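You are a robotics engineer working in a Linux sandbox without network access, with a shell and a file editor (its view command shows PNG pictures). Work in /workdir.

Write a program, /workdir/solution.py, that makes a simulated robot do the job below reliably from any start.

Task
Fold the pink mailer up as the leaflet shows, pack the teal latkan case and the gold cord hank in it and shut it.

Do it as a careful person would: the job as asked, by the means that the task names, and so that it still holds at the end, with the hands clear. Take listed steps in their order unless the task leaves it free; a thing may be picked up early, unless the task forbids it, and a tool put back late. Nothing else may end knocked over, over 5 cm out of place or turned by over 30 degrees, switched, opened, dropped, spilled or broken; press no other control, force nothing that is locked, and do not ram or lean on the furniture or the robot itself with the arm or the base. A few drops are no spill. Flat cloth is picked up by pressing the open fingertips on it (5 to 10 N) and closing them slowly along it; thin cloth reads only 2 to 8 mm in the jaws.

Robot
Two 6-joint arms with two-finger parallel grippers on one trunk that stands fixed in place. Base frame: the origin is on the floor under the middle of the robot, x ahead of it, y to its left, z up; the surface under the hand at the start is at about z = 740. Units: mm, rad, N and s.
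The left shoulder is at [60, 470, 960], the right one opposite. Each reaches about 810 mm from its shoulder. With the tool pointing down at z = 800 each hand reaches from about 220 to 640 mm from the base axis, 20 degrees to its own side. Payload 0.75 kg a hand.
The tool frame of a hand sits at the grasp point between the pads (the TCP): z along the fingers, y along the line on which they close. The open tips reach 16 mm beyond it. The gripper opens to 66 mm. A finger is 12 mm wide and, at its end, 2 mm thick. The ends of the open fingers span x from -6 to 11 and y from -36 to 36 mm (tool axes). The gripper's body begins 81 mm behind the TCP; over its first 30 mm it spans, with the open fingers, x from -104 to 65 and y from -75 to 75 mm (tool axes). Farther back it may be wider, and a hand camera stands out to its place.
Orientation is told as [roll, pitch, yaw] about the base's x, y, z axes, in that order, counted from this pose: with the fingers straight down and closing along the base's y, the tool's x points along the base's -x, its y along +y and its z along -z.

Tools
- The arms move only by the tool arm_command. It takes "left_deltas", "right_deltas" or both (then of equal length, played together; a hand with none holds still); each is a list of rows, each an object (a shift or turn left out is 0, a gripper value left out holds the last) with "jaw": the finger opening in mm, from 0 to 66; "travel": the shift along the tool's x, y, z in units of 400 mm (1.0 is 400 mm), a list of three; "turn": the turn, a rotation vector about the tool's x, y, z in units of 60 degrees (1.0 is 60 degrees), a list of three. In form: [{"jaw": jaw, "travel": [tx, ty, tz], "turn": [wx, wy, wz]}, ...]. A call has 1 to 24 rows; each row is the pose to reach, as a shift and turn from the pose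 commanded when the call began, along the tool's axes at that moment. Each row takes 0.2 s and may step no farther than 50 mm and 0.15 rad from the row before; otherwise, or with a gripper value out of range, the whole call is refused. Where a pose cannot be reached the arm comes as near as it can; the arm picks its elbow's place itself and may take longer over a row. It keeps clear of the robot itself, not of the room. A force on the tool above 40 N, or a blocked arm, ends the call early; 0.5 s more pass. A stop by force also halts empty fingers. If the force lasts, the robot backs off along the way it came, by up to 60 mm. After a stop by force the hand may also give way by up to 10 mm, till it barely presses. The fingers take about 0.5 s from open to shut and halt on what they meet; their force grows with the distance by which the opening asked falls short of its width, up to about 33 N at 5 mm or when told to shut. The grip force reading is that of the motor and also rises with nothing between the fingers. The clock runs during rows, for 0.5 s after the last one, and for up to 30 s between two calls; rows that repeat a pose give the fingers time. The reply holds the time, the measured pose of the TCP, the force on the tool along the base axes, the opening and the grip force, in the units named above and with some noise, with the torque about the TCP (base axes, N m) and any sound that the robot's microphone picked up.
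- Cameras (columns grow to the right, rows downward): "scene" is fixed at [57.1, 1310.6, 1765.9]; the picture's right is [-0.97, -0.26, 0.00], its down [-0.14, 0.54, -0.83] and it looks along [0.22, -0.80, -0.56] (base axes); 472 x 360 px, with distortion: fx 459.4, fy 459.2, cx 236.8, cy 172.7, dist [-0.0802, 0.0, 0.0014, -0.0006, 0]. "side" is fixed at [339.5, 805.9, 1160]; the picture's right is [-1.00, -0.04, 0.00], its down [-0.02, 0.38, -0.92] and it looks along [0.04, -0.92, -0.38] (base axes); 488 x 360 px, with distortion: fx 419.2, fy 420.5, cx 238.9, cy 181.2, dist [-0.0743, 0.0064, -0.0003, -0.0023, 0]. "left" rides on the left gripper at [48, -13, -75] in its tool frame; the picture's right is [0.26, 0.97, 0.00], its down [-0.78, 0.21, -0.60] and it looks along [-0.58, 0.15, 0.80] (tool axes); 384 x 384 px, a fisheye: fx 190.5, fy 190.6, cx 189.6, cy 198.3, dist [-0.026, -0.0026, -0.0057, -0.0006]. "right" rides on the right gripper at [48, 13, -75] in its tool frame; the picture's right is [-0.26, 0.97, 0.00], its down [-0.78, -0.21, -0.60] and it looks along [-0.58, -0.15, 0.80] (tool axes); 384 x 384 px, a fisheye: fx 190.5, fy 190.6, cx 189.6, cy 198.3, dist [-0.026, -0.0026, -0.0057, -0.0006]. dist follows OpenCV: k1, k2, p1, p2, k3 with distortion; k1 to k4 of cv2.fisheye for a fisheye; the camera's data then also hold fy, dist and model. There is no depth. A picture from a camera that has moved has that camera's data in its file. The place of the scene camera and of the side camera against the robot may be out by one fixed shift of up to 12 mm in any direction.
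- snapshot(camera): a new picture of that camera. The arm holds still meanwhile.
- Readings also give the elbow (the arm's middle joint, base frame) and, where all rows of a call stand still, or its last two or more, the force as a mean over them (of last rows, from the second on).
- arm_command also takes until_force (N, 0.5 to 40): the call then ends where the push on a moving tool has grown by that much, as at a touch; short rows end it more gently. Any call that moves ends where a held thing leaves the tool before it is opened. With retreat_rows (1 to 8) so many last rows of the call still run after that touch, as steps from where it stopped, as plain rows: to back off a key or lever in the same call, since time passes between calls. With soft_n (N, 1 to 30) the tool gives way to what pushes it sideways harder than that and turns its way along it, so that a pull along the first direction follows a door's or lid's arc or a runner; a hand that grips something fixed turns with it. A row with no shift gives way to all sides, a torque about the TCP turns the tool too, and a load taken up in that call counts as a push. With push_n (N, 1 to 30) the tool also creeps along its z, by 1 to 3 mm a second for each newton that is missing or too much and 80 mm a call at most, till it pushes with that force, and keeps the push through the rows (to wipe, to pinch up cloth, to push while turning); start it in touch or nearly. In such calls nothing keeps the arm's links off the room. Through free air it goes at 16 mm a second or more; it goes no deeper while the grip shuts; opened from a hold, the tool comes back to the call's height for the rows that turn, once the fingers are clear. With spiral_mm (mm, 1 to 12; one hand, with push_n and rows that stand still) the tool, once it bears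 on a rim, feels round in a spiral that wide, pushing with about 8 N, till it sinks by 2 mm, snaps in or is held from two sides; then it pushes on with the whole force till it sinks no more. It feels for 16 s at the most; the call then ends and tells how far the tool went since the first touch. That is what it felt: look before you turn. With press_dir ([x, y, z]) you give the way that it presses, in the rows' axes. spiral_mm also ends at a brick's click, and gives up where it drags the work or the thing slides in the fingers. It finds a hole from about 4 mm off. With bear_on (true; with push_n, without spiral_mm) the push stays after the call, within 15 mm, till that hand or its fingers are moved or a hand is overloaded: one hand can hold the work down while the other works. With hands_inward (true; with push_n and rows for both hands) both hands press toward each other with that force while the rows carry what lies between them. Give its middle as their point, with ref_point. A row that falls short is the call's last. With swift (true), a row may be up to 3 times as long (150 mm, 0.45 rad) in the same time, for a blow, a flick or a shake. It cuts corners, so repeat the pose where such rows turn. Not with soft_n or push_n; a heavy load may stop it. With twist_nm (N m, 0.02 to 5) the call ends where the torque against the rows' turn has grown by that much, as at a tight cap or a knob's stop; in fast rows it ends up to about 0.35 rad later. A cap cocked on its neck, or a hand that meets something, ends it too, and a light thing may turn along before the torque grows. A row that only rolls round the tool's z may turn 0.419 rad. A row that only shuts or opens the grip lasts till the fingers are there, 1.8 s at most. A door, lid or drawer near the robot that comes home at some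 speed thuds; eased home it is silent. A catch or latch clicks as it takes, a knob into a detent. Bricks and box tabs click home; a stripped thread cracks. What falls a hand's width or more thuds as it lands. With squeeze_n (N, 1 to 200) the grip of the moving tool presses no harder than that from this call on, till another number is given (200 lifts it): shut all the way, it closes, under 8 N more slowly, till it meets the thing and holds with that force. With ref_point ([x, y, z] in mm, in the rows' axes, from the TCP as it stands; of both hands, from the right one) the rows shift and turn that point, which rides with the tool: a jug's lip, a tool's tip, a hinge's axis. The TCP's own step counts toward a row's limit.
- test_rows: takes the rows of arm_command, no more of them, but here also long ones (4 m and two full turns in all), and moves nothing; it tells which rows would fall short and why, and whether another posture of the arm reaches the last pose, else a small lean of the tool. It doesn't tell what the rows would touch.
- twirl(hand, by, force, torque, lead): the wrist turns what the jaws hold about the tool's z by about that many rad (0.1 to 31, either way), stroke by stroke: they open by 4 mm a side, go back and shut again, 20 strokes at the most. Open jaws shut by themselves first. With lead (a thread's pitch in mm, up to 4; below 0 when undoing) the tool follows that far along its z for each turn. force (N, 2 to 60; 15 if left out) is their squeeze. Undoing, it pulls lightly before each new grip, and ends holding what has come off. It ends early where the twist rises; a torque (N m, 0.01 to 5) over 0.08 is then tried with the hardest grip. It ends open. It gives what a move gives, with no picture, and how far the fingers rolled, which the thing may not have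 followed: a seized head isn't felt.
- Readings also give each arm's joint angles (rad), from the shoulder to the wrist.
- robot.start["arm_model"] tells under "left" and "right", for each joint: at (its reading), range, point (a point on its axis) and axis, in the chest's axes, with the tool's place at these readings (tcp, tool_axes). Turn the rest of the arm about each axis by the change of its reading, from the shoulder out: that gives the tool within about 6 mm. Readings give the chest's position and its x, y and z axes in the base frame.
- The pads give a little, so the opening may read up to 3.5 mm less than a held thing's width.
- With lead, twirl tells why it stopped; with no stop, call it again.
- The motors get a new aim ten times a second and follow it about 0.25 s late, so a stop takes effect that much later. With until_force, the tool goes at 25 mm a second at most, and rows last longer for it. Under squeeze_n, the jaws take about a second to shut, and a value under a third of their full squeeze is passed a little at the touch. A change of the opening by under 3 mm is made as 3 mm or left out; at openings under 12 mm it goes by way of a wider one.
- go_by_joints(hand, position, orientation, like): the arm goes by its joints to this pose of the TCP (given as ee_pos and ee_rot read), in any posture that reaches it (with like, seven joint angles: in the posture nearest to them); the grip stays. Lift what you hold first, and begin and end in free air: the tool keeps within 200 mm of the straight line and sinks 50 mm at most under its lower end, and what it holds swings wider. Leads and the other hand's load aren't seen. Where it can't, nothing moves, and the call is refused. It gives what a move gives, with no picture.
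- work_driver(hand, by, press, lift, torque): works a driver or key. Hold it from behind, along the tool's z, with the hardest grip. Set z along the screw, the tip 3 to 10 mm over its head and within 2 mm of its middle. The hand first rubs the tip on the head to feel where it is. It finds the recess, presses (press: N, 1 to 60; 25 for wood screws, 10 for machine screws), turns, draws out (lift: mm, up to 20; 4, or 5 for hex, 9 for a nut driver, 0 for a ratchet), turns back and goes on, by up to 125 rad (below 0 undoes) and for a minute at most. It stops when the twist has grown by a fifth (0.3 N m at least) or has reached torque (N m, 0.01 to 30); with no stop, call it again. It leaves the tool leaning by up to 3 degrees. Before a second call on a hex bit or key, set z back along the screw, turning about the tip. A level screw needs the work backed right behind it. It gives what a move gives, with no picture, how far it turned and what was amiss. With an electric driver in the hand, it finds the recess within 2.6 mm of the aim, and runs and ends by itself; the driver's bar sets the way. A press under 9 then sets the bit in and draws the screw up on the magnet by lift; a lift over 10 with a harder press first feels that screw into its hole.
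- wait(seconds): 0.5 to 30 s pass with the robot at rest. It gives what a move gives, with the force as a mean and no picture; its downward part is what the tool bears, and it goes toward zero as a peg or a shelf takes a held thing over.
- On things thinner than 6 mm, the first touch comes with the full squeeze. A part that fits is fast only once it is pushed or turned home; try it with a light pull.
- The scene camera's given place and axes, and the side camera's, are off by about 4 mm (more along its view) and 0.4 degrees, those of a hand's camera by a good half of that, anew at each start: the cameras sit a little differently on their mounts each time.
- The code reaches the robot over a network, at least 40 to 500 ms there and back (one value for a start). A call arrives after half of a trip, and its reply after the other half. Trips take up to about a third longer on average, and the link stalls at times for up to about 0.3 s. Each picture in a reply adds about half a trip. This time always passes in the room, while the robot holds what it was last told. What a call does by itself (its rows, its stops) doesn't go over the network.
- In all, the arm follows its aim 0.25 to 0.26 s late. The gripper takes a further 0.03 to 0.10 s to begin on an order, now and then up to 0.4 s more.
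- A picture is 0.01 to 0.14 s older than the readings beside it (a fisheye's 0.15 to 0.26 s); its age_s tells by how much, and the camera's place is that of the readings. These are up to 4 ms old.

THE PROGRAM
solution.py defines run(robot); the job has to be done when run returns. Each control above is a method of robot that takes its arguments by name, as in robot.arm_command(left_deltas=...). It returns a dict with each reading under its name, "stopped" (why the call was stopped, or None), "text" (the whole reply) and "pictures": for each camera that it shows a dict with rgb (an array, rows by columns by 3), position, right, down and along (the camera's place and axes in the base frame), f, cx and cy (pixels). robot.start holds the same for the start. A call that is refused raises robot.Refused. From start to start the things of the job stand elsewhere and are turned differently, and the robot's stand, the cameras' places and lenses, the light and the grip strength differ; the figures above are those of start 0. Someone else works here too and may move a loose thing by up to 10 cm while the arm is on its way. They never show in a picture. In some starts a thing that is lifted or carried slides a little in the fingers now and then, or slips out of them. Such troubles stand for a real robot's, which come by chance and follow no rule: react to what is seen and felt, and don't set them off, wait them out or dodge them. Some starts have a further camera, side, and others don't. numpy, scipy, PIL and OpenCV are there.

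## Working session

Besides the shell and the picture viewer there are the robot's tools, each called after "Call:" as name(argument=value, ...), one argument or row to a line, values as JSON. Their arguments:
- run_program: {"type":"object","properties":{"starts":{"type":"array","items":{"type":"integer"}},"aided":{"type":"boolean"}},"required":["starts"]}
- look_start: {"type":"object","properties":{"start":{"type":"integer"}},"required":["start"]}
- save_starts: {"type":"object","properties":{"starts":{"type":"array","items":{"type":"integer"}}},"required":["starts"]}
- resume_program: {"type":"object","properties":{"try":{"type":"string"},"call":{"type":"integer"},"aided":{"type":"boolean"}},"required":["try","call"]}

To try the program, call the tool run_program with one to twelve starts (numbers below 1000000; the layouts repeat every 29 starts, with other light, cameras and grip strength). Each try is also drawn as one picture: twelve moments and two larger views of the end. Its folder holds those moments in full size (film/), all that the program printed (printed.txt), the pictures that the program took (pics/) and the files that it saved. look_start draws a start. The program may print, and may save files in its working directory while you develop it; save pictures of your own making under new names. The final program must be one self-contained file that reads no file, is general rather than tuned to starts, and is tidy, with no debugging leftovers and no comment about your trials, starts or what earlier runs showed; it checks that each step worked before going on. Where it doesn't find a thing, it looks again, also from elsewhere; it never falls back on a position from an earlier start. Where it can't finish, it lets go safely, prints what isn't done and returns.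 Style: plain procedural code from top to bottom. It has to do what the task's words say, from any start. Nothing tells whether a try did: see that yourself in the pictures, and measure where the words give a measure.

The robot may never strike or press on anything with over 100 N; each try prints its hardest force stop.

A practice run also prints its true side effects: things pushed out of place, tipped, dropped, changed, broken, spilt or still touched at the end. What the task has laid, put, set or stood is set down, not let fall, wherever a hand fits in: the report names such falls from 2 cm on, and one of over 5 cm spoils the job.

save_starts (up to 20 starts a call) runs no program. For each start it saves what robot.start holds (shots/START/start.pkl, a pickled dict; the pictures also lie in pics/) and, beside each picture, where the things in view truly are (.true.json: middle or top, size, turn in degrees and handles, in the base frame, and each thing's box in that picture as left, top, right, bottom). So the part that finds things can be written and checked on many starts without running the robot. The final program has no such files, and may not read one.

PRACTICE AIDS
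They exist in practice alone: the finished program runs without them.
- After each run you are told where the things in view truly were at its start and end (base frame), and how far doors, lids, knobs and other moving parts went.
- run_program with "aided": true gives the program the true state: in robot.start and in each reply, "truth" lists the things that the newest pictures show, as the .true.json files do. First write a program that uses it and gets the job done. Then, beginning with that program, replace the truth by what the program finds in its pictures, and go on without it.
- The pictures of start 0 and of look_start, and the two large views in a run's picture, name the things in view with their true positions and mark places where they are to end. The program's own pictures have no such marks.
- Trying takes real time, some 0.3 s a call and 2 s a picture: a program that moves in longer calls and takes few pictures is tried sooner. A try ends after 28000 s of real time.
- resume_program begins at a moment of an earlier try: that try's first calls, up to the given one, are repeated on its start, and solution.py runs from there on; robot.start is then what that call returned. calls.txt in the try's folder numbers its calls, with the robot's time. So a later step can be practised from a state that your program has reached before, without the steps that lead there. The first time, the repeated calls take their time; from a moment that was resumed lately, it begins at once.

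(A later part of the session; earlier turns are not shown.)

```bash
cd /workdir; cat src/fold.py
```

```text
from dev import *
from items import *
from itertools import product
class Failed(Exception): pass
def cs(a): return np.array([np.cos(np.radians(a)),np.sin(np.radians(a))])
def key(name,s): return name+'RL'[s>0]
def ang(n): return W['ang'][n]
def know(**a): W['ang'].update(a)
def expect(**a): W['ang'].update(a); W['unsure']|=set(a)
def wait(t): W['read']=W['robot'].wait(seconds=t)
def width(s): return W['read'][HAND[s]+'_grip_width']
BODY=np.array([(x,s*y,z) for x,y,z in ((65,27,-68),(32,38,-45),(30,60,-81),(-30,60,-81),(-104,24,-83)) for s in (1,-1)])
def can(h,p,R,bend=.3):
    a=W[h]; q,e=ik(a,p,R,a['q']+a['off']); q=q-a['off']
    x,y,z=(p+BODY@R.T).T; free=np.maximum(x-180,z-833).min()>8
    return free and e<1e-3 and (q>a['rng'][:,0]+.05).all() and (q<a['rng'][:,1]-.05).all() and q[2]>.45 and abs(q[4])>bend
def picture(h):
    cam=snap(h); keep(h,cam); return cam
def views(*hands):
    wait(.5); return [prepare(picture(h),*eye(h,joints(h))) for h in hands or HANDS]
def see(earlier=()):
    if fake(): W['unsure']=set(); return True
    V=W['views']=[*earlier,*views()]; unsure={n:ang(n) for n in HINGES if n in W['unsure']}
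    for reach in (24,120):
        b,a,fit=track(V,W['box'],W['ang'],unsure,reach,W.get('fixed',{})); seen(b,a,fit,unsure)
        if fit>.6: W.update(box=b,ang=a,unsure=set()); return True
    return False
def eyes(spin=0): return (0,145,175,-10,20,spin,66)
def above(pose):
    b=W['box']; W['box']=np.r_[np.clip(b[:3],[290,-60,-.15],[400,60,.15]),b[3]]; P=[T(s,*pose) for s in (1,-1)]; W['box']=b
    return P
TOP=[eyes()]; FRONT=[(50,145,175,0,20,0,66)]; LID=[(0,145,215,-10,35,0,66),(0,145,175,-10,35,-50,66)]; HIGH=[(-20,190,215,-12,24,s,66) for s in (-30,10)]
def look(view=TOP):
    for i,poses in enumerate([view,HIGH,HIGH]):
        if i==2: W['unsure']=set(HINGES)
        V=[]
        for pose in poses:
            both(*[[p] for p in above(pose)])
            if pose is not poses[-1] and not fake(): V+=views()
        if see(V): return
    raise Failed('the mailer is not seen')
def retreat():
    for i in range(3):
        try:
            P={}
            for h in HANDS:
                p,R=aim(h); w=W['read'][h+'_grip_width']; jaw=min(w+24,66) if w>.8 and W['carrying']!=h else W[h]['jaw']; top=W['box'][3]+215
                q=p-R[:,2]*np.clip(top-p[2],0,60); P[h]=route(h,[(p,R,jaw)]*3+[(q,R,jaw,12),(np.r_[q[:2],max(q[2],top)],R,jaw)])
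                while len(P[h])>3 and not can(h,*P[h][-1][:2],0): P[h].pop()
            play(P)
            for h,(p,R,*_) in zip(HANDS,above((-20,190,215,-12,24,0))):
                a=W[h]; q0=a['q']+a['off']; q1=ik(a,p,R,a['home'])[0]
                play({h:[(*fk(a,q),None,np.zeros(3)) for q in np.linspace(q0,q1,int(np.abs(q1-q0).max()/.08)+2)]})
            return
        except Trouble as e: print('TROUBLE in retreat',e)
    raise Failed('the hands are stuck')
def achieve(what,done,act,hinges=(),tries=4,view=TOP):
    for i in range(tries):
        if done(): return
        print('\nSTAGE',what,i)
        try: act(i); view and look(view)
        except Trouble as e: print('TROUBLE',what,e); retreat(); W['unsure']|=set(hinges); set_aside(); look(view or TOP)
    if not done(): raise Failed(what)
def down(x,y,z,yaw=0,jaw=66,step=25):
    R=rv([0,0,np.radians(yaw)])@R0; return (np.array([x,y,W['box'][3]-HALF+z])-R@tip(0,0),R,jaw,step)
def calibrate(poses):
    V=[]
    for p in poses: both(*[[w] for w in p]); wait(.5); V+=[(h,joints(h),picture(h),W['read'][h+'_grip_width']) for h in HANDS]
    if not bundle(V,W['box']): raise Trouble('the pictures disagree')
    return V
def survey():
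    for i in range(4):
        y0=W['box'][1]/2
        try: return calibrate([[([x,y0+s*y,z],deg(s*e[0],e[1],s*e[2]),66) for s in (1,-1)] for x,y,z,e in ((370,140,930,(-15,10,0)),(390,130,860,(-15,5,-35)),(330,140,880,(-5,-10,30)))])
        except Trouble: both(*[[([330,s*170,1000],R0,66)] for s in (1,-1)]); W['box']=find_blank(views())
    raise Failed('the mailer is not found')
def gauge(i):
    place(310,0,slack=2.5); V=calibrate([[T(s,*p,66) for s in (1,-1)] for p in [(0,145,175,-10,20,0),(-10,110,40,-15,5,30),(70,110,120,0,0,0),(10,130,110,-10,10,-80)]]); b=W['box'].copy()
    P=lambda z,st=25,F=0:(0,110,z,0,10,0,0,0,st,(0,0,-F))
    mv(0,P(60),P(9),P(2.5,3),*[P(2.5,3,9)]*3); wait(.5); touches=[(h,joints(h)) for h in HANDS]; rep('touch',(1,0),(-1,0)); mv(0,P(5),P(60)); look()
    W['gauged']=np.linalg.norm(W['box'][:2]-b[:2])<10 and bundle(V,b,touches,(3,3)); sync()
def spot(s,goal,u,v,lu,lv):
    b0=W['box'].copy()
    for p in sorted(product((u,25,45,80,-30),(v,80,145,190),(lu,10,-10,-20),(lv,5,25)),key=lambda p:np.abs(np.subtract(p,(u,v,lu,lv)))@[1,.7,3,2]):
        ok=True
        for b in (goal,b0[:3]):
            W['box'][:3]=b; ok=ok and all(can(HAND[s],*T(s,p[0],p[1],z,p[2],p[3])[:2]) for z in (-10,100))
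        if ok: return p
    raise Trouble('the mailer is out of reach')
def drag(goal,u,v,lu,lv):
    b0=W['box'].copy(); P={s:spot(s,goal,u,v,lu,lv) for s in (1,-1)}; Q=lambda s,z,st=25,F=0:(*P[s][:2],z,*P[s][2:],0,0,0,st,(0,0,-F))
    mv2(*[[Q(s,100),Q(s,9),Q(s,2,4),Q(s,2,4,11)] for s in (1,-1)]); L=[];Rr=[]
    for t in np.linspace(0,1,12)[1:]:
        W['box'][:3]=b0[:3]+t*(np.array(goal)-b0[:3]); L.append(T(1,*Q(1,2,10,11))); Rr.append(T(-1,*Q(-1,2,10,11)))
    both(L,Rr); rep('pulled',(1,0),(-1,0)); mv2(*[[Q(s,4),Q(s,100)] for s in (1,-1)])
def place(x,y,u=0,v=110,lu=0,lv=15,slack=1,yaw=0):
    for i in range(5):
        if (np.abs(W['box'][:3]-[x,y,yaw])<np.array([6,9,.05])*slack).all(): return
        drag([*((x,y)+5*unit((x,y)-W['box'][:2])),yaw],u,v,lu,lv); look()
    raise Trouble('the mailer does not follow')
def hold(s,u,v,lu=0,lv=20,spin=0,push=(0,0,-16)):
    mv(s,(u,v,100,lu,lv,spin,0),(u,v,9,lu,lv,spin,0),(u,v,2.8,lu,lv,spin,0,0,4),(u,v,2.8,lu,lv,spin,0,0,4,push)); W['held']=(u,v,100,lu,lv,spin,0)
    rep('hold',(s,0))
def unhold(s): mv(s,W['held'][:2]+(5,)+W['held'][3:],W['held'],(0,150,110,0,15,W['held'][5],0))
def park(s,*spins): mv(s,*[(15,150,125,0,15,sp,0) for sp in spins or (0,)])
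def flap_pose(u,v,out,side=0,lu=0):
    c,n=cs(out)
    return lambda xz,lv=12,st=6,j=30,F=(0,0): (u-n*xz[0],v+c*xz[0],xz[1]+1.4,-n*(lv-4)+lu,c*lv+side,out,j,1,st,(-n*F[0],c*F[0],F[1]))
def lift_edge(s,names,P,L,first,n):
    mv(s,P((L+10,100),12,25),P((L+10,6),12,25),P((L+6,-1.4),12,4,30,(0,-4)),P((L-1,-1.4),12,3,30,(-.4*n,-4)),P((L-1,-1.4),12,3,30,(-1.2*n,-4)),P((L-1,-1.4),12,3,30,(-n,0)),
       *[P((L-1)*cs(a)-[0,1.4],12,8,30,-n*np.interp(a,[20,45],[1,.5])*cs(a)+n/5*cs(a+90)) for a in (1.5,3,4.5,6,7.5,9,11,13,15.5,18,21,24,*range(27,first+1,4))]); rep('lifted',(s or 1,1),(-s or -1,0))
    mv(s,*[P((L+14)*cs(a),12,12) for a in np.linspace(first-10,8,5)]); expect(**dict.fromkeys(names,18)); see(); rep('free')
def sweep(P,L,last,d,jaw=30,lean=28,force=2,first=8,steep=72):
    path=[]
    for a in range(first,last+1,4):
        xz=L*cs(a)-d*cs(max(a,steep)); path.append(P((xz[0],max(xz[1],1) if a<90 else xz[1]),np.interp(a,[72,150],[12,lean]),8,np.interp(a,[60,110],[jaw,30]),force*np.interp(a,[15,40,90,180],[0,.6,1,1.6])*cs(a+90)))
    return path
def lift(s,k,P,L,first):
    for n in (8.5,10,11.5):
        if ang(k)<11: lift_edge(s,[k],P,L,first,n)
def back_ear(s,i):
    k=key('bear',s); P=flap_pose(84,90,0); L=51
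    place(308,-3,slack=2); park(s); hold(-s,30,48,0,14); first=8 if ang(k)<30 else int(ang(k)-12)//4*4; flat=ang(k)<11; lift(s,k,P,L,56)
    if ang(k)>=11:
        path=sweep(P,L,184,14.3,first=first)
        if not flat: mv(s,*enter(P,L,path,first))
        mv(s,*path[::2],path[-1]); rep('over',(s,1),(-s,0)); wait(6+8*i)
        mv(s,*[p[:8]+(14,) for p in path[:-29:-4]],P((L+4)*cs(65),12,14)); expect(**{k:88})
    mv(s,P((L*.8,100),12,25)); unhold(-s)
def enter(P,L,path,first):
    if first>16: return [path[0][:2]+(100,)+path[0][3:8],path[0]]
    return [P((L+14,100),12,25,path[0][6]),P((L+14)*cs(8),12,20,path[0][6]),path[0]]
def ear_grip(s,a,jaw,back=0,step=8,push=(0,0,0),tilt=12):
    RB=boxframe(W['box'])[1]; Q=rv([0,-np.radians(a),0])@rv([-s*np.radians(tilt),0,0])
    R=RB@Q@rv([0,np.radians(W['grip'][0]),0])@rv([0,0,W['grip'][1]*s])@R0
    return (B(56.5,s*90,1.4)+RB@Q@[38,0,32]+RB@[-.35*back,0,back],R,jaw,step,RB@np.array(push))
def raise_back(s,a0,a1,rel=38,spin=0,push=0):
    h=HAND[s]; W['grip']=(rel,np.radians(spin))
    go(h,ear_grip(s,a0,56,60,25),ear_grip(s,a0,56,0,15)); go(h,ear_grip(s,a0,0)); rep('gripped',(s,0))
    go(h,ear_grip(s,a0,0,0,8,(0,0,-push)),*[ear_grip(s,a,0,0,8,(0,0,-push)) for a in np.linspace(a0,a1,12)]); rep('raised',(s,0),(-s,0))
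def leave_back(s,a1,a0):
    h=HAND[s]
    if a0!=a1: go(h,*[ear_grip(s,a,0) for a in np.linspace(a1,a0,6)])
    go(h,ear_grip(s,a0,56)); go(h,ear_grip(s,a0,56,70,25)); rep('left')
def back_set(i):
    place(304,-5,slack=1.2); hold(1,-8,44,-15,17); raise_back(-1,ang('back'),90+4*i,36,0,4); wait(15); leave_back(-1,90+4*i,56); park(-1); unhold(1); expect(back=43)
def front_ear(s,dwell=14):
    def P(a,r=33,z=44,j=56,st=9): return (-62+r*cs(a)[1],90+r*cs(a)[0],z,-8,10,90,j,-1,st)
    H=lambda lu:(-20,30,2.8,lu,20,0,0,0,4,(-2,0,-16))
    place(383,0,0,120,0,15,2); park(s,90); hold(-s,-20,30,0,20,0,(0,0,-16)); mv(-s,H(-15))
    mv(s,P(-32,38,110,56,25),P(-32,38,44,56,20),*[P(a) for a in range(-15,91,15)]); mv(-s,H(0)); rep('half',(s,-1))
    mv(s,P(105),P(120),*[(-35.5,62,44,-8,10,90,j,-1,6) for j in (44,32,25,25)]); rep('pushed',(s,-1),(-s,0)); wait(dwell)
    mv(s,*[(u,62,44,-8,10,90,j,1,6) for u,j in ((-60,34),(-59,44),(-58,54),(-57,62),(-57,62),(-63,62))],(-66,62,110,-8,10,90,62,1,25)); expect(**{key('fear',s):88})
    unhold(-s); park(s,0)
def front_lift(i,first=45):
    place(382,2,-5,105,-5,12,1.2,-.07); park(1,0,90); L=62; N=9+min(i,3)
    def P(xz,st=8,F=(0,0),side=0,turn=8):
        return (-56.5-xz[0]-5*cs(max(turn,0))[1],18+5*cs(side)[0],xz[1]+1.4-5*cs(side)[1],-8,side,90+turn,66,1,st,(-F[0],.25*F[0],F[1]))
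    H=lambda n,z=2.8,F=19:(17,19,z,0,28,0,0,0,4,(-.6*n,-.2*n,-F))
    def up(a,n=N,side=0,turn=8): return P((L-1)*cs(a)-[0,1.4],8,-n*cs(a)+2*cs(a+90),side,turn)
    mv2([P((L+10,100),25),P((L+10,6),25)],[H(0,60,0)[:8]+(25,),H(0,9,0)[:8]+(15,)])
    for l,r in [(P((L+6,-1.4),4,(0,-4)),H(0,2.8,0)),(P((L+3,-1.4),4,(0,-4)),H(0))]: mv2([l],[r])
    K=((.4,4),(.8,4),(1.1,4),(1.1,2),(1,0)); mv2([P((L-1,-1.4),3,(-k*N,-z)) for k,z in K],[H(k*N) for k,z in K]); rep('pushed',(1,1),(-1,0))
    mv(1,*[up(a) for a in (1.5,3,4.5,6,7.5,9)]); rep('lifted',(1,1))
    mv(1,*[up(9,N,sd) for sd in range(2,21,2)]); rep('rolled',(1,1))
    mv(1,*[up(9,N,20,t) for t in range(6,-7,-2)]); rep('turned',(1,1))
    for A in ((11,13,15.5,18,21,24),range(27,first+1,3)):
        n=[N*np.interp(a,[20,45],[1,.5]) for a in A]
        mv2([up(a,k,20,-6) for a,k in zip(A,n)],[H(k) for k in n]); rep('lifted',(1,1),(-1,0))
    mv2([P((L+14)*cs(a),12,(0,0),20,0) for a in np.linspace(first-10,20,3)],[H(0)]); expect(front=14); rep('free')
    mv2([(-130,45,60,-8,20,90,66),(-110,80,110,-8,10,90,66)],[(17,19,3,0,28,0,0),(17,40,40,0,24,0,0),(0,150,110,0,15,0,0)]); park(1,90,0)
def front_wall(i):
    place(384,2,-5,105,-5,12,1.8,-.05); park(1,0,90); last=144 if ang('front')<60 else min(132+4*i,144); first=max(int(ang('front')-16)//4*4,8)
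    P=flap_pose(-56.5,42,90,18); path=sweep(P,62,last,21,66,18,5.5,first,76)
    hold(-1,17,37,0,20,0,(-4,0,-17)); mv(1,*enter(P,62,path,first))
    for part in (path[:4],path[4:-14:2],path[-14::2]+path[-1:]):
        if part: mv(1,*part); rep('sweep',(1,1),(-1,0))
    wait(20); rep('held',(1,1))
    mv(1,*[p[:8]+(14,) for p in path[:-14:-4]],P((18,46),14,14,50),P((26,60),12,14,60),P((26,100),12,25,60)); expect(front=86); unhold(-1); park(1,90,0)
def chain(s): return ang(key('top',s))+ang(key('inner',s))
def lift_inner(s,i):
    place(360,3,0,120,0,15,1.5); park(s); hold(-s,12,34,0,18,0,(0,-2,-16)); P=flap_pose(6,160,0); lift(s,key('inner',s),P,63,59); mv(s,P((77,100),12,25)); unhold(-s)
def set_tops(u=6):
    place(360,3,0,120,0,15,1.5); LR=((1,1),(-1,1)); P=flap_pose(u,160,0); first=[int(np.clip(chain(s)-12,8,72))//4*4 for s in (1,-1)]; paths=[sweep(P,63,76,24,first=f) for f in first]
    mv2(*[enter(P,63,p,f) for p,f in zip(paths,first)]); mv2(*[p[::2]+p[-1:] for p in paths])
    Q=lambda v,z,lv,j,F=0,H=0,st=6:(u,v,z,0,lv,0,j,-1,st,(0,-H,-F))
    mv(0,Q(143,25,8,28),Q(143,8,8,28),Q(143,4,8,28,0,0,3),Q(143,4,8,21,0,2),Q(142,4,8,21,0,4),Q(141,4,8,21,0,6),Q(141,4,8,21,0,6)); rep('centred',*LR); know(innerL=60,innerR=60,topL=14,topR=14); see()
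    mv(0,Q(141.5,2.8,6,21,14,6))
    mv(0,*[Q(142,2.8,lv,j,15,H) for lv,j,H in ((4,20,6),(-3,19,7),(-10,18,10),(-17,15,14),(-23,12,18)) for _ in range(4)]); rep('pushed',*LR)
    wait(20); rep('dwell',*LR)
    mv(0,Q(142,2.8,-23,14,10,0),Q(140,2.8,-15,28,6),Q(138,3,-5,44,2),Q(136,8,2,54)); mv(0,Q(136,30,5,56,st=15),Q(136,100,5,56,st=25)); know(innerL=6,innerR=6); expect(topL=72,topR=72)
def need(name,lo,hi=999):
    if not lo<=ang(name)<=hi: raise Trouble(f'{name} is {ang(name)}')
def hold_back(s):
    raise_back(s,ang('back'),91,60,-179,12); expect(back=88); a=91
    for i in range(3):
        see(); e=88.5-ang('back')
        if abs(e)<1.5: break
        a+=e; go(HAND[s],ear_grip(s,a,0,0,8,(0,0,-12))); expect(back=88.5); rep('trim',(s,0))
def deep(lv,j,ask=None,F=0,z=26,u=-20,lu=-20): return (u,94.8,z,lu,lv,0,j,1,6,(0,0,-F),ask)
def pinch_side(s):
    mv(s,deep(22,32,z=32,u=-36,lu=-9),deep(12,32,z=32,u=-34,lu=-13),deep(4,33,z=29,u=-26,lu=-18),deep(-4,34)); rep('deep',(s,1))
    mv(s,*[deep(-5,28,24,2,24)]*2,*[deep(-6,23,14,2,24)]*2)
    for i in range(14):
        mv(s,*[deep(-6,max(width(s)-4,10),0,2,24)]*4); rep('toggle',(s,1))
        if width(s)<11: break
    else: raise Trouble('a side wall does not fold in')
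    mv(s,*[deep(-5,10,0,0)]*2); know(**{key('outer',s):90,key('top',s):85,key('inner',s):95,key('fear',s):90,key('bear',s):90})
def ratchet(s):
    for i in range(6):
        mv(s,*[deep(-4,10,9.5,0,28)]*3,deep(5,10,9.5,0,28)); mv(s,*[deep(5,10,0,0,28)]*4,*[deep(-6,10,0,4+2*(i>2),27)]*2); rep('stroke',(s,1))
        if fake(): W['clicks']+=2
        if W['clicks']>=2: return
def take_side(s,F=0):
    mv(s,(-40,110,130,-15,10,0,30),deep(5,14,30,0,72,-34),deep(0,14,30,0,28)); mv(s,*[deep(-1,10,0,0,28)]*4,deep(-1,10,0,F,28)); rep('holding',(s,1))
    if not 6<width(s)<12 and not fake(): raise Trouble('the side wall is not gripped')
def free_side(s):
    mv(s,*[deep(0,10,9.5,0,28)]*3,deep(3,18,30,0,28)); mv(s,deep(5,18,30,0,60,-32),(-40,110,130,-15,10,0,30))
def rim(lean,j,F=0,z=54,st=8): return (-31-lean/60*(z-54),90,z,-lean,0,0,j,0,st,(0,-F/10,-F))
def take_rim(s,lean=38,F=12):
    mv(s,(-70,170,150,-15,10,0,30),rim(lean,30,0,90,25),rim(lean,30)); mv(s,*[rim(lean,0)]*4,rim(lean,0,F)); rep('rim',(s,0))
    if not 6<width(s)<12 and not fake(): raise Trouble('the side wall is not gripped')
def free_rim(s,lean=38): mv(s,*[rim(lean,30)]*3,rim(lean,30,0,75),(-50,135,85,-lean,4,0,30),(-60,160,115,-10,10,0,30))
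def shift(x,y,s=1):
    for i in range(3):
        if (np.abs(W['box'][:3]-[x,y,0])<[14,20,.12]).all(): return
        b0=W['box'].copy(); take_rim(s,24,0); path=[]
        for t in np.linspace(0,1,9)[1:]: W['box'][:3]=b0[:3]+t*([x,y,0]-b0[:3]); path.append(T(s,*rim(24,0)))
        go(HAND[s],*path); rep('shifted',(s,0)); free_rim(s,24); look()
def wall_pose(v,z,lv,jaw,F=(0,0),f=1,st=6): return (-30,93.3+v,z,np.interp(lv,[5,20],[-12,-8]),lv,0,jaw,f,st,(0,*F))
def raise_outer(s,last=80,dwell=10):
    f0=np.clip(ang(key('top',s))+ang(key('inner',s)),78,95)
    def P(a,j=0,r=38,F=0,st=8):
        f=min(max(f0,a+62),116); return (-34,*((93.3,1.4)+63*cs(a)+r*cs(f)),-12,90-f,0,j,0,st,(0,*F*cs(a+90)))
    mv(s,P(0,44,125,0,25),P(0,44,75,0,25),P(0,44)); mv(s,*[P(0)]*4); rep('gripped',(s,0),(-s,0))
    mv(s,*[P(a,0,38,3) for a in range(4,last+1,4)]); rep('raised',(s,0),(-s,0)); wait(dwell)
    mv(s,*[P(a) for a in np.linspace(last,44,6)],*[P(44,40)]*3,P(44,40,80,0,15)); mv(s,eyes()); expect(**{key('outer',s):43})
def roll(s):
    P=wall_pose
    mv(s,P(110,90,45,60,st=25),P(88,32,45,60,st=20),P(44,31,45,60,st=8)); rep('straddle',(s,1))
    mv(s,P(30,40,45,60),P(12,45,45,60),P(3.5,44,45,60)); rep('upright',(s,1))
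    mv(s,P(3.5,38,38,62),P(3.5,33,30,62),P(3.5,32,22,62)); rep('over',(s,1))
    mv(s,*[P(np.interp(j,[20,56],[1.5,3]),32,22,j) for j in range(56,27,-4)]); rep('hooked',(s,1)); know(**{key('outer',s):90,key('top',s):80,key('inner',s):80})
def left_outer(i):
    place(360,3,0,120,0,15,2); park(1); hold(-1,12,34,0,18,0,(0,-2,-15)); raise_outer(1); unhold(-1)
def left_wall(i):
    if ang('outerL')>84: take_side(1); ratchet(1)
    else:
        park(-1,0,-90,-179); hold_back(-1); roll(1); pinch_side(1); ratchet(1)
        mv(1,*[deep(-4,10,9.5,0,28)]*3,deep(3,10,9.5,0,28)); mv(1,*[deep(3,10,0,0,28)]*4); leave_back(-1,91,91); park(-1,-179,-90,0)
    free_side(1); know(front=89); expect(back=89,outerL=90)
def right_wall(i):
    shift(366,3); take_side(1,8); see()
    if ang('outerR')>84: take_side(-1)
    else:
        if ang('outerR')<30: raise_outer(-1); see(); need('outerR',30)
        roll(-1); pinch_side(-1)
    ratchet(-1); free_side(0); expect(outerR=90)
def spy(it,x,y,z,yaw=0):
    h=HAND[it['side']]; go(h,down(x,y,z,yaw)); found=blobs(views(h)[0],it,W['box'][3]) if not fake() else [(0,x-30,y,90,0,0)]; print('blob',np.array(found[:1]))
    return found[0] if found else (99,x,y,0)
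def find_item(it):
    s=it['side']
    for x,y in (it.get('at',(390,s*320)),(400,s*240),(470,s*400),(300,s*400),(300,s*240)):
        for i in range(3):
            odd,x1,y1,yaw=spy(it,np.clip(x+40+10*i,300,500),s*np.clip(s*y+15*i,170,470),170)[:4]
            if odd>7: break
            miss=np.hypot(x1-x,y1-y); x,y=x1,y1
            if odd<1 and miss<70: it.update(at=(x,y),yaw=yaw); return
    raise Trouble(f'the {it["name"]} is not found')
def grab(it):
    s=it['side']; h=HAND[s]; z=it['height']-10
    for i in range(4):
        find_item(it); x,y=it['at']; yaw=s*((s*(it['yaw']-90)+110)%180-110); odd,x1,y1,turn=spy(it,*(x,y)+(20+8*i)*cs(yaw),110,yaw)[:4]
        if (odd>1.3 or np.hypot(x1-x,y1-y)>15) and not fake(): continue
        x,y=x1,y1; yaw+=(turn-yaw)%180-90
        go(h,down(x,y,70,yaw),down(x,y,z+15,yaw),down(x,y,z,yaw,66,5)); go(h,*[down(x,y,z,yaw,0)]*6,squeeze_n=12); rep('gripped',(s,0))
        if holds(s) and abs(in_hand(it))<12: W['carrying']=h; return x,y,z,yaw
        go(h,*[down(x,y,z,yaw)]*3,down(x,y,110,yaw),squeeze_n=200)
    raise Trouble(f'the {it["name"]} cannot be gripped')
def holds(s): return 38<width(s)<52 or fake()
def set_down(it,x,y,yaw,z0):
    s=it['side']; h=HAND[s]; z=it['height']-10; it['at']=x,y
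    go(h,down(x,y,z0,yaw,0,15),down(x,y,z0,0,0),down(x,y,z+9,0,0,15),down(x,y,z,0,0,4)); rep('moved',(s,0)); W['carrying']=None
    go(h,*[down(x,y,z)]*3,down(x,y,110),squeeze_n=200)
def set_aside():
    for it in (CASE,HANK):
        s=it['side']; h=HAND[s]
        if W['carrying']==h and holds(s): set_down(it,380,s*330,0,150)
    W['carrying']=None; play({h:route(h,[aim(h)]) for h in HANDS},squeeze_n=200)
def clear_item(it):
    s=it['side']; h=HAND[s]; find_item(it); c,n=np.abs(cs(it['yaw'])); it['clear']=s*it['at'][1]-23*n-it['length']/2*c>265
    if it['clear']: return
    x,y,z,yaw=grab(it); go(h,down(x,y,z+9,yaw,0,5)); set_down(it,np.clip(x,340,410),s*max(s*y,320),yaw,z+9)
def in_hand(it):
    if fake(): return 0
    h=HAND[it['side']]; wait(.5); c,R=W[h]['mount']; found=[f for f in blobs(prepare(picture(h),[380,0,22]+R0@c,R0@R),it,0) if f[0]<5 and abs(f[2])<25]
    p,R=where(h); t=tru().get(it['name']); print('  in hand',np.array([(f[0],380-f[1],f[2]) for f in found[:1]]),t and R.T@(t['centre']-p))
    return 380-found[0][1] if found else 0
def in_mailer(it):
    if fake(): return it.get('fake')
    found=sorted((odd,*inbox([x,y,0])[:2]) for v in W['views'] for odd,x,y,*_ in blobs(v,it,W['box'][3]+it['below'])); print('packed?',np.array(found[:1]))
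    return next(((odd,u,v) for odd,u,v in found if odd<5 and abs(u)<45 and abs(v)<75),None)
def packed(it):
    at=in_mailer(it); return at and (at[0]<2.2 and abs(at[2])<20 or it.get('nudged'))
def nudge(it,u,v):
    s=1 if v>0 else -1; mv(-s,(-20,200,175,-10,20,0,66)); P=lambda v,z,st=25:(np.clip(u,0,22),v,z,-22.5,0,-90,0,0,st)
    mv(s,(-30,200,150,-10,5,-45,0),P(135,130),P(135,70),P(50,70,6),P(40,130),(-30,170,140,-10,5,-45,52)); it['nudged']=True
def pack(it,lean=22.5):
    s=it['side']; h=HAND[s]; at=in_mailer(it)
    if at: return nudge(it,*at[1:])
    shift(370,3); mv(-s,(-20,200,175,-10,20,0,66)); x,y,z,yaw=grab(it); it['fake']=(0,20,0); v=0
    low=it['below']+z+13; A=lambda d,j=0,st=15:(it['u']-d*cs(lean)[1],v,low+d*cs(lean)[0],-lean,0,-90,j,0,st)
    for leg in ([down(x,y,40,yaw,0,10)],[down(x,y,120,yaw,0),T(s,-30,220,130,-lean/2,0,-90,0)],[T(s,*A(115,0,25))]):
        go(h,*leg)
        if not holds(s): raise Trouble(f'the {it["name"]} has slipped out')
    off=in_hand(it); v=-s*off*aim(h)[1][1,0]; rep('above',(s,0))
    if abs(off)>25: raise Trouble(f'the {it["name"]} has slid in the fingers')
    mv(s,A(100),A(15),A(0,0,5),A(0)); rep('down',(s,0)); print({k:tru().get(it['name'],{}).get(k) for k in ('centre','tilt','foot_top_z')})
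    if where(h)[0][2]-aim(h)[0][2]>8: raise Trouble(f'the {it["name"]} does not go down')
    W['carrying']=None; mv(s,*[A(0,52)]*3,squeeze_n=200); mv(s,A(15,52,5),A(115,52),(-30,170,140,-10,5,-45,52),(-30,170,140,0,10,0,52)); rep('packed')
def front_pose(z,j,F=0,st=25,back=0): return (-57-back,22+.23*(z-42),z,-1,13,90,j,0,st,(0,0,-F))
def hold_front(s):
    P=front_pose
    mv(s,(-75,190,130,0,10,0,30),(-75,190,130,0,10,90,30),P(100,30,back=20),P(80,30),P(42,30,0,12)); mv(s,*[P(42,0)]*4,P(42,0,8)); rep('front held',(s,0))
def free_front(s):
    P=front_pose
    mv(s,*[P(43,26)]*3,P(80,26,0,15),P(100,26,back=20),(-75,190,130,0,10,90,30),(-75,190,140,0,10,0,40))
def lid_pose(s,uz,lean,jaw,f=0,F=0,st=8,v=35,lv=14,ask=None):
    RB=boxframe(W['box'])[1]; R=RB@rv([0,-np.radians(lean),0])@rv([-s*np.radians(lv),0,0])@rv([0,0,-s*np.pi/2])@R0
    return (B(uz[0],s*v,uz[1])-R@tip(f*s,jaw),R,jaw if ask is None else ask,st,np.array([0,0,-F]))
HINGE=np.array([56.5,64.3]); RIDGE=HINGE+[0,109.6]
def on_rim(z,F=0,st=25): return (-36,90.3+.5*(z-66),z,0,33,0,0,0,st,(0,0,-F))
def press_rim(s): mv(s,on_rim(115),on_rim(75),on_rim(66,0,4),on_rim(66,13))
def over_lid(s): mv(s,(-40,190,200,0,10,-90,40),(10,110,250,-5,14,-90,40))
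def break_tuck(s,last=96,dwell=15):
    h=HAND[s]; shift(378,3); f0=ang('tuck'); lam=max(ang('lid'),0); take_rim(-s); over_lid(s); G=lambda f,j,d=28,st=8:lid_pose(s,on_tuck(lam,f,d,0),lam+f,j,0,0,st,41+.3*d,19)
    go(h,G(f0,40,72,20),G(f0,40)); go(h,*[G(f0,0)]*4); rep('gripped',(s,0))
    if not 1<width(s)<5 and not fake(): raise Trouble('the flap is not gripped')
    know(tuck=last); go(h,*[G(f,0) for f in np.linspace(f0,last-lam,12)[1:]]); rep('bent',(s,0),(-s,0)); wait(dwell); expect(lid=lam,tuck=54)
    go(h,*[G(f,0) for f in np.linspace(last-lam,60,5)[1:]],*[G(60,34)]*3,G(56,34,80,15),G(30,34,90,15)); mv(s,(-40,190,220,0,10,-90,40),(-30,190,200,0,10,-45,40)); free_rim(-s)
def on_tuck(lam,f,d,off=1.4): return HINGE+109.6*cs(90+lam)+d*cs(90+lam+f)+off*cs(lam+f)
def vee(s,lam,f,F=0,r=88,d=37):
    a=on_tuck(lam,f,d); b=HINGE+r*cs(90+lam)+1.4*cs(lam); e=b-a
    return lid_pose(s,b,np.degrees(np.arctan2(e[1],e[0])),np.hypot(*e),1,F,6)
VEE=[113]
def fold_tuck(s,lam):
    def P(f,d=37,st=8): return lid_pose(s,on_tuck(lam,f,d),lam+np.interp(f,[30,90,120],[8,0,-6]),np.interp(f,[90,120],[62,44]),-1,np.interp(f,[40,70,100,120],[0,3,3,0]),st)
    f0=max(ang('tuck')-22,15); go(HAND[s],P(f0,72,15),*[P(f) for f in np.linspace(f0,90,8)]); rep('swept',(s,-s)); know(tuck=120)
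    go(HAND[s],*[P(f) for f in np.linspace(100,VEE[0],4)],*[vee(s,lam,VEE[0])]*3)
def wing(s,last=166,dwell=15,w=38):
    def G(a,j,z=137,st=8,f=0,lu=0,spin=None,off=0):
        uv=np.array([56.5,82])+w*cs(a+90)+off*cs(a); return (*uv,z,lu,-.45*lu,a-90 if spin is None else spin,j,f,st)
    shift(376,3); hold_front(-s); see(); a0=np.clip(ang(key('wing',s)),0,80)
    mv(s,(-20,190,190,0,5,0,40),(56.5,190,185,0,0,-90,40),G(a0,40,185,15),G(a0,40)); mv(s,*[G(a0,0)]*4); rep('gripped',(s,0))
    if not 1<width(s)<4 and not fake(): raise Trouble('the wing is not gripped')
    mv(s,*[G(a,0,spin=a-90+min(a-a0,10)) for a in np.arange(85,a0,-5)[::-1]]); rep('twist',(s,0),(-s,0))
    Q=lambda a,j=40:G(a,j,135,8,1,np.interp(a,[85,140],[0,-22]),np.interp(a,[85,140],[5,-15]),np.interp(a,[85,150],[1.4,6]))
    mv(s,*[Q(85,j) for j in (10,20,30,40)],*[Q(a) for a in np.linspace(90,last,10)]); rep('over',(s,1),(-s,0)); wait(dwell); rep('dwell')
    mv(s,*[Q(a) for a in np.linspace(last,85,6)],G(85,40,135,8,1,0,5,12),G(85,40,185,15,1,0,5,12),(-30,170,190,0,10,0,40)); expect(**{key('wing',s):91}); free_front(-s)
def flush(s): p,R=where(HAND[s]); return inbox(p+R@tip(s,width(s)))[2]<68 or fake()
def press_lid(s):
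    P=lambda z,F=0,st=25:(-34,10,z,0,10,0,0,0,st,(0,0,-F))
    mv(s,P(150),P(95),P(65.7,0,4),*[P(65.7,14)]*4); rep('press',(s,0)); W['flush']=flush(s); mv(s,P(70),P(150)); expect(lid=91,tuck=89)
def shut_lid(s):
    if ang('lid')>72: return press_lid(s)
    lam=max(ang('lid'),0); pinched=lam<25
    if pinched: shift(378,3); take_rim(-s)
    else: press_rim(-s)
    over_lid(s)
    if ang('tuck')<70: fold_tuck(s,lam)
    else: p,R=vee(s,lam,ang('tuck'))[:2]; go(HAND[s],(p-70*R[:,2],R,66),(p,R,66,8),*[vee(s,lam,f) for f in np.linspace(ang('tuck'),VEE[0]+4,6)],*[vee(s,lam,VEE[0]+4)]*2)
    rep('vee',(s,s),(-s,0)); expect(lid=lam,tuck=115); see(); need('tuck',100)
    if pinched: tip_lid(s,lam)
    lower_lid(s)
def tip_lid(s,lam,F=2):
    know(lid=34); go(HAND[s],*[vee(s,a,VEE[0],np.interp(a-lam,[0,6],[0,F])) for a in np.linspace(lam,38,12)]); rep('lid',(s,s),(-s,0)); free_rim(-s)
    press_rim(-s); rep('rim',(-s,0)); expect(lid=36,tuck=122); see(); need('tuck',100,142); need('lid',25)
def lower_lid(s):
    h=HAND[s]; P=lambda lam,F,lean,jaw:lid_pose(s,HINGE+r*cs(90+lam)+1.4*cs(lam),lean,jaw,1,F,6)
    p,R=where(h); t=inbox(p+R@tip(1,width(s)))[::2]-HINGE; r=np.hypot(*t); a0=np.degrees(np.arctan2(-t[0],t[1]))+1; print('r',r,'a0',a0); lean=np.degrees(np.arctan2(*(boxframe(W['box'])[1].T@R[:,2]*[1,1,-1])[::2]))
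    jaw=W[h]['jaw']-(max(3.2,.6*(118-ang('tuck'))) if ang('tuck')<115 else 0)
    know(lid=68); go(h,*[P(a,2,lean+a-a0,jaw) for a in np.linspace(a0,69,8)]); rep('lid',(s,s),(-s,0)); know(tuck=100)
    go(h,P(69,2,28,42),P(70,2,16,50),P(72,2,6,60)); rep('opened',(s,s)); know(lid=90,tuck=90)
    go(h,*[P(a,3,6,60) for a in (80,80,85,85,88,88,90,90)],*[P(90,10,6,60)]*3); rep('press',(s,s),(-s,0)); W['flush']=flush(s)
    go(h,P(90,0,6,60),P(80,0,6,60)); mv(s,(-20,35,130,0,10,-90,60),(-20,200,160,0,10,-45,60)); mv(-s,on_rim(68),on_rim(130)); expect(lid=91,tuck=89)
def opening(robot):
    devbegin(robot); eyes_begin(); W.update(ang=dict.fromkeys(HINGES,0.),unsure=set(),clicks=0,carrying=None,gauged=False,flush=False)
    W['box']=find_blank([prepare(robot.start['pictures'][h],*eye(h,joints(h))) for h in HANDS]); rep('found')
    for h in HANDS: home(h,[350,SIDE[h]*200,900],R0)
    survey(); sync(); clear_items()
    achieve('the hands are not gauged',lambda:W['gauged'],gauge)
def clear_items():
    for it in (CASE,HANK): it['clear']=False; achieve(f'the {it["name"]} is in the way',lambda:it['clear'],lambda i:clear_item(it),view=None)
    look()
def inspect_lid(s=1):
    both(*[[p] for p in above(eyes())]); park(s,0,90); mv(s,(-40,165,110,0,30,90,66),(-40,125,36,0,45,90,66)); expect(lid=ang('lid')); see(); mv(s,(-40,165,110,0,30,90,66)); park(s,90,0)
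def closing():
    for s in (1,-1): achieve('a wing is not folded',lambda:ang(key('wing',s))>78,lambda i:wing(s,166,15+5*i),[key('wing',s)],view=LID)
    achieve('the flap is not folded',lambda:ang('tuck')>45,lambda i:break_tuck(1,96,15+5*i),['lid','tuck'],view=LID)
    achieve('the lid is not shut',lambda:ang('lid')>72 and W['flush'],lambda i:shut_lid(1),['lid','tuck'],view=LID); wait(5); rep('end')
def part1():
    for s in (1,-1): achieve('a back ear is not folded',lambda:ang(key('bear',s))>78,lambda i:back_ear(s,i),[key('bear',s)])
    achieve('the back wall is not up',lambda:ang('back')>38,back_set,['back'])
    achieve('the front wall is not lifted',lambda:ang('front')>=8,front_lift,['front'],7)
    achieve('the front wall is not up',lambda:ang('front')>83.5,front_wall,['front'],view=FRONT)
    for s in (1,-1): achieve('a front ear is not folded',lambda:ang(key('fear',s))>72,lambda i:front_ear(s,14+5*i),[key('fear',s)],view=FRONT)
FORMED=dict(front=89.3,back=89.4,**{k+s:v for s in 'LR' for k,v in dict(outer=89.6,top=89,inner=91,fear=89.5,bear=89.5).items()})
def part2():
    clear_items(); CH=lambda *sides:[key(n,s) for s in sides for n in ('outer','top','inner')]
    for s in (1,-1): achieve('a side wall is not lifted',lambda:chain(s)>=11,lambda i:lift_inner(s,i),[key('inner',s)])
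    achieve('the side walls are not creased',lambda:min(ang('topL'),ang('topR'))>45,lambda i:set_tops(),CH(1,-1))
    achieve('the left wall is not raised',lambda:ang('outerL')>30,left_outer,CH(1))
    for s,act in ((1,left_wall),(-1,right_wall)):
        W['clicks']=0; achieve('a side wall is not locked',lambda:W['clicks']>=2 and ang(key('outer',s))>84,act,['back']+CH(s))
    W['fixed']=FORMED; look()
def part3():
    for it in (CASE,HANK): achieve(f'the {it["name"]} is not packed',lambda:packed(it),lambda i:pack(it))
    closing()
def job(robot): opening(robot); part1(); part2(); part3()
def guarded(f,*a):
    import traceback,time; t=time.time(); tolog()
    try: f(*a); say('DONE',W['robot'].n,W.get('clicks'),round(time.time()-t))
    except BaseException as e:
        print(traceback.format_exc()); say('FAILED',W['robot'].n,repr(e)[:150],[x.name for x in traceback.extract_tb(e.__traceback__)][2:6],round(time.time()-t))
```

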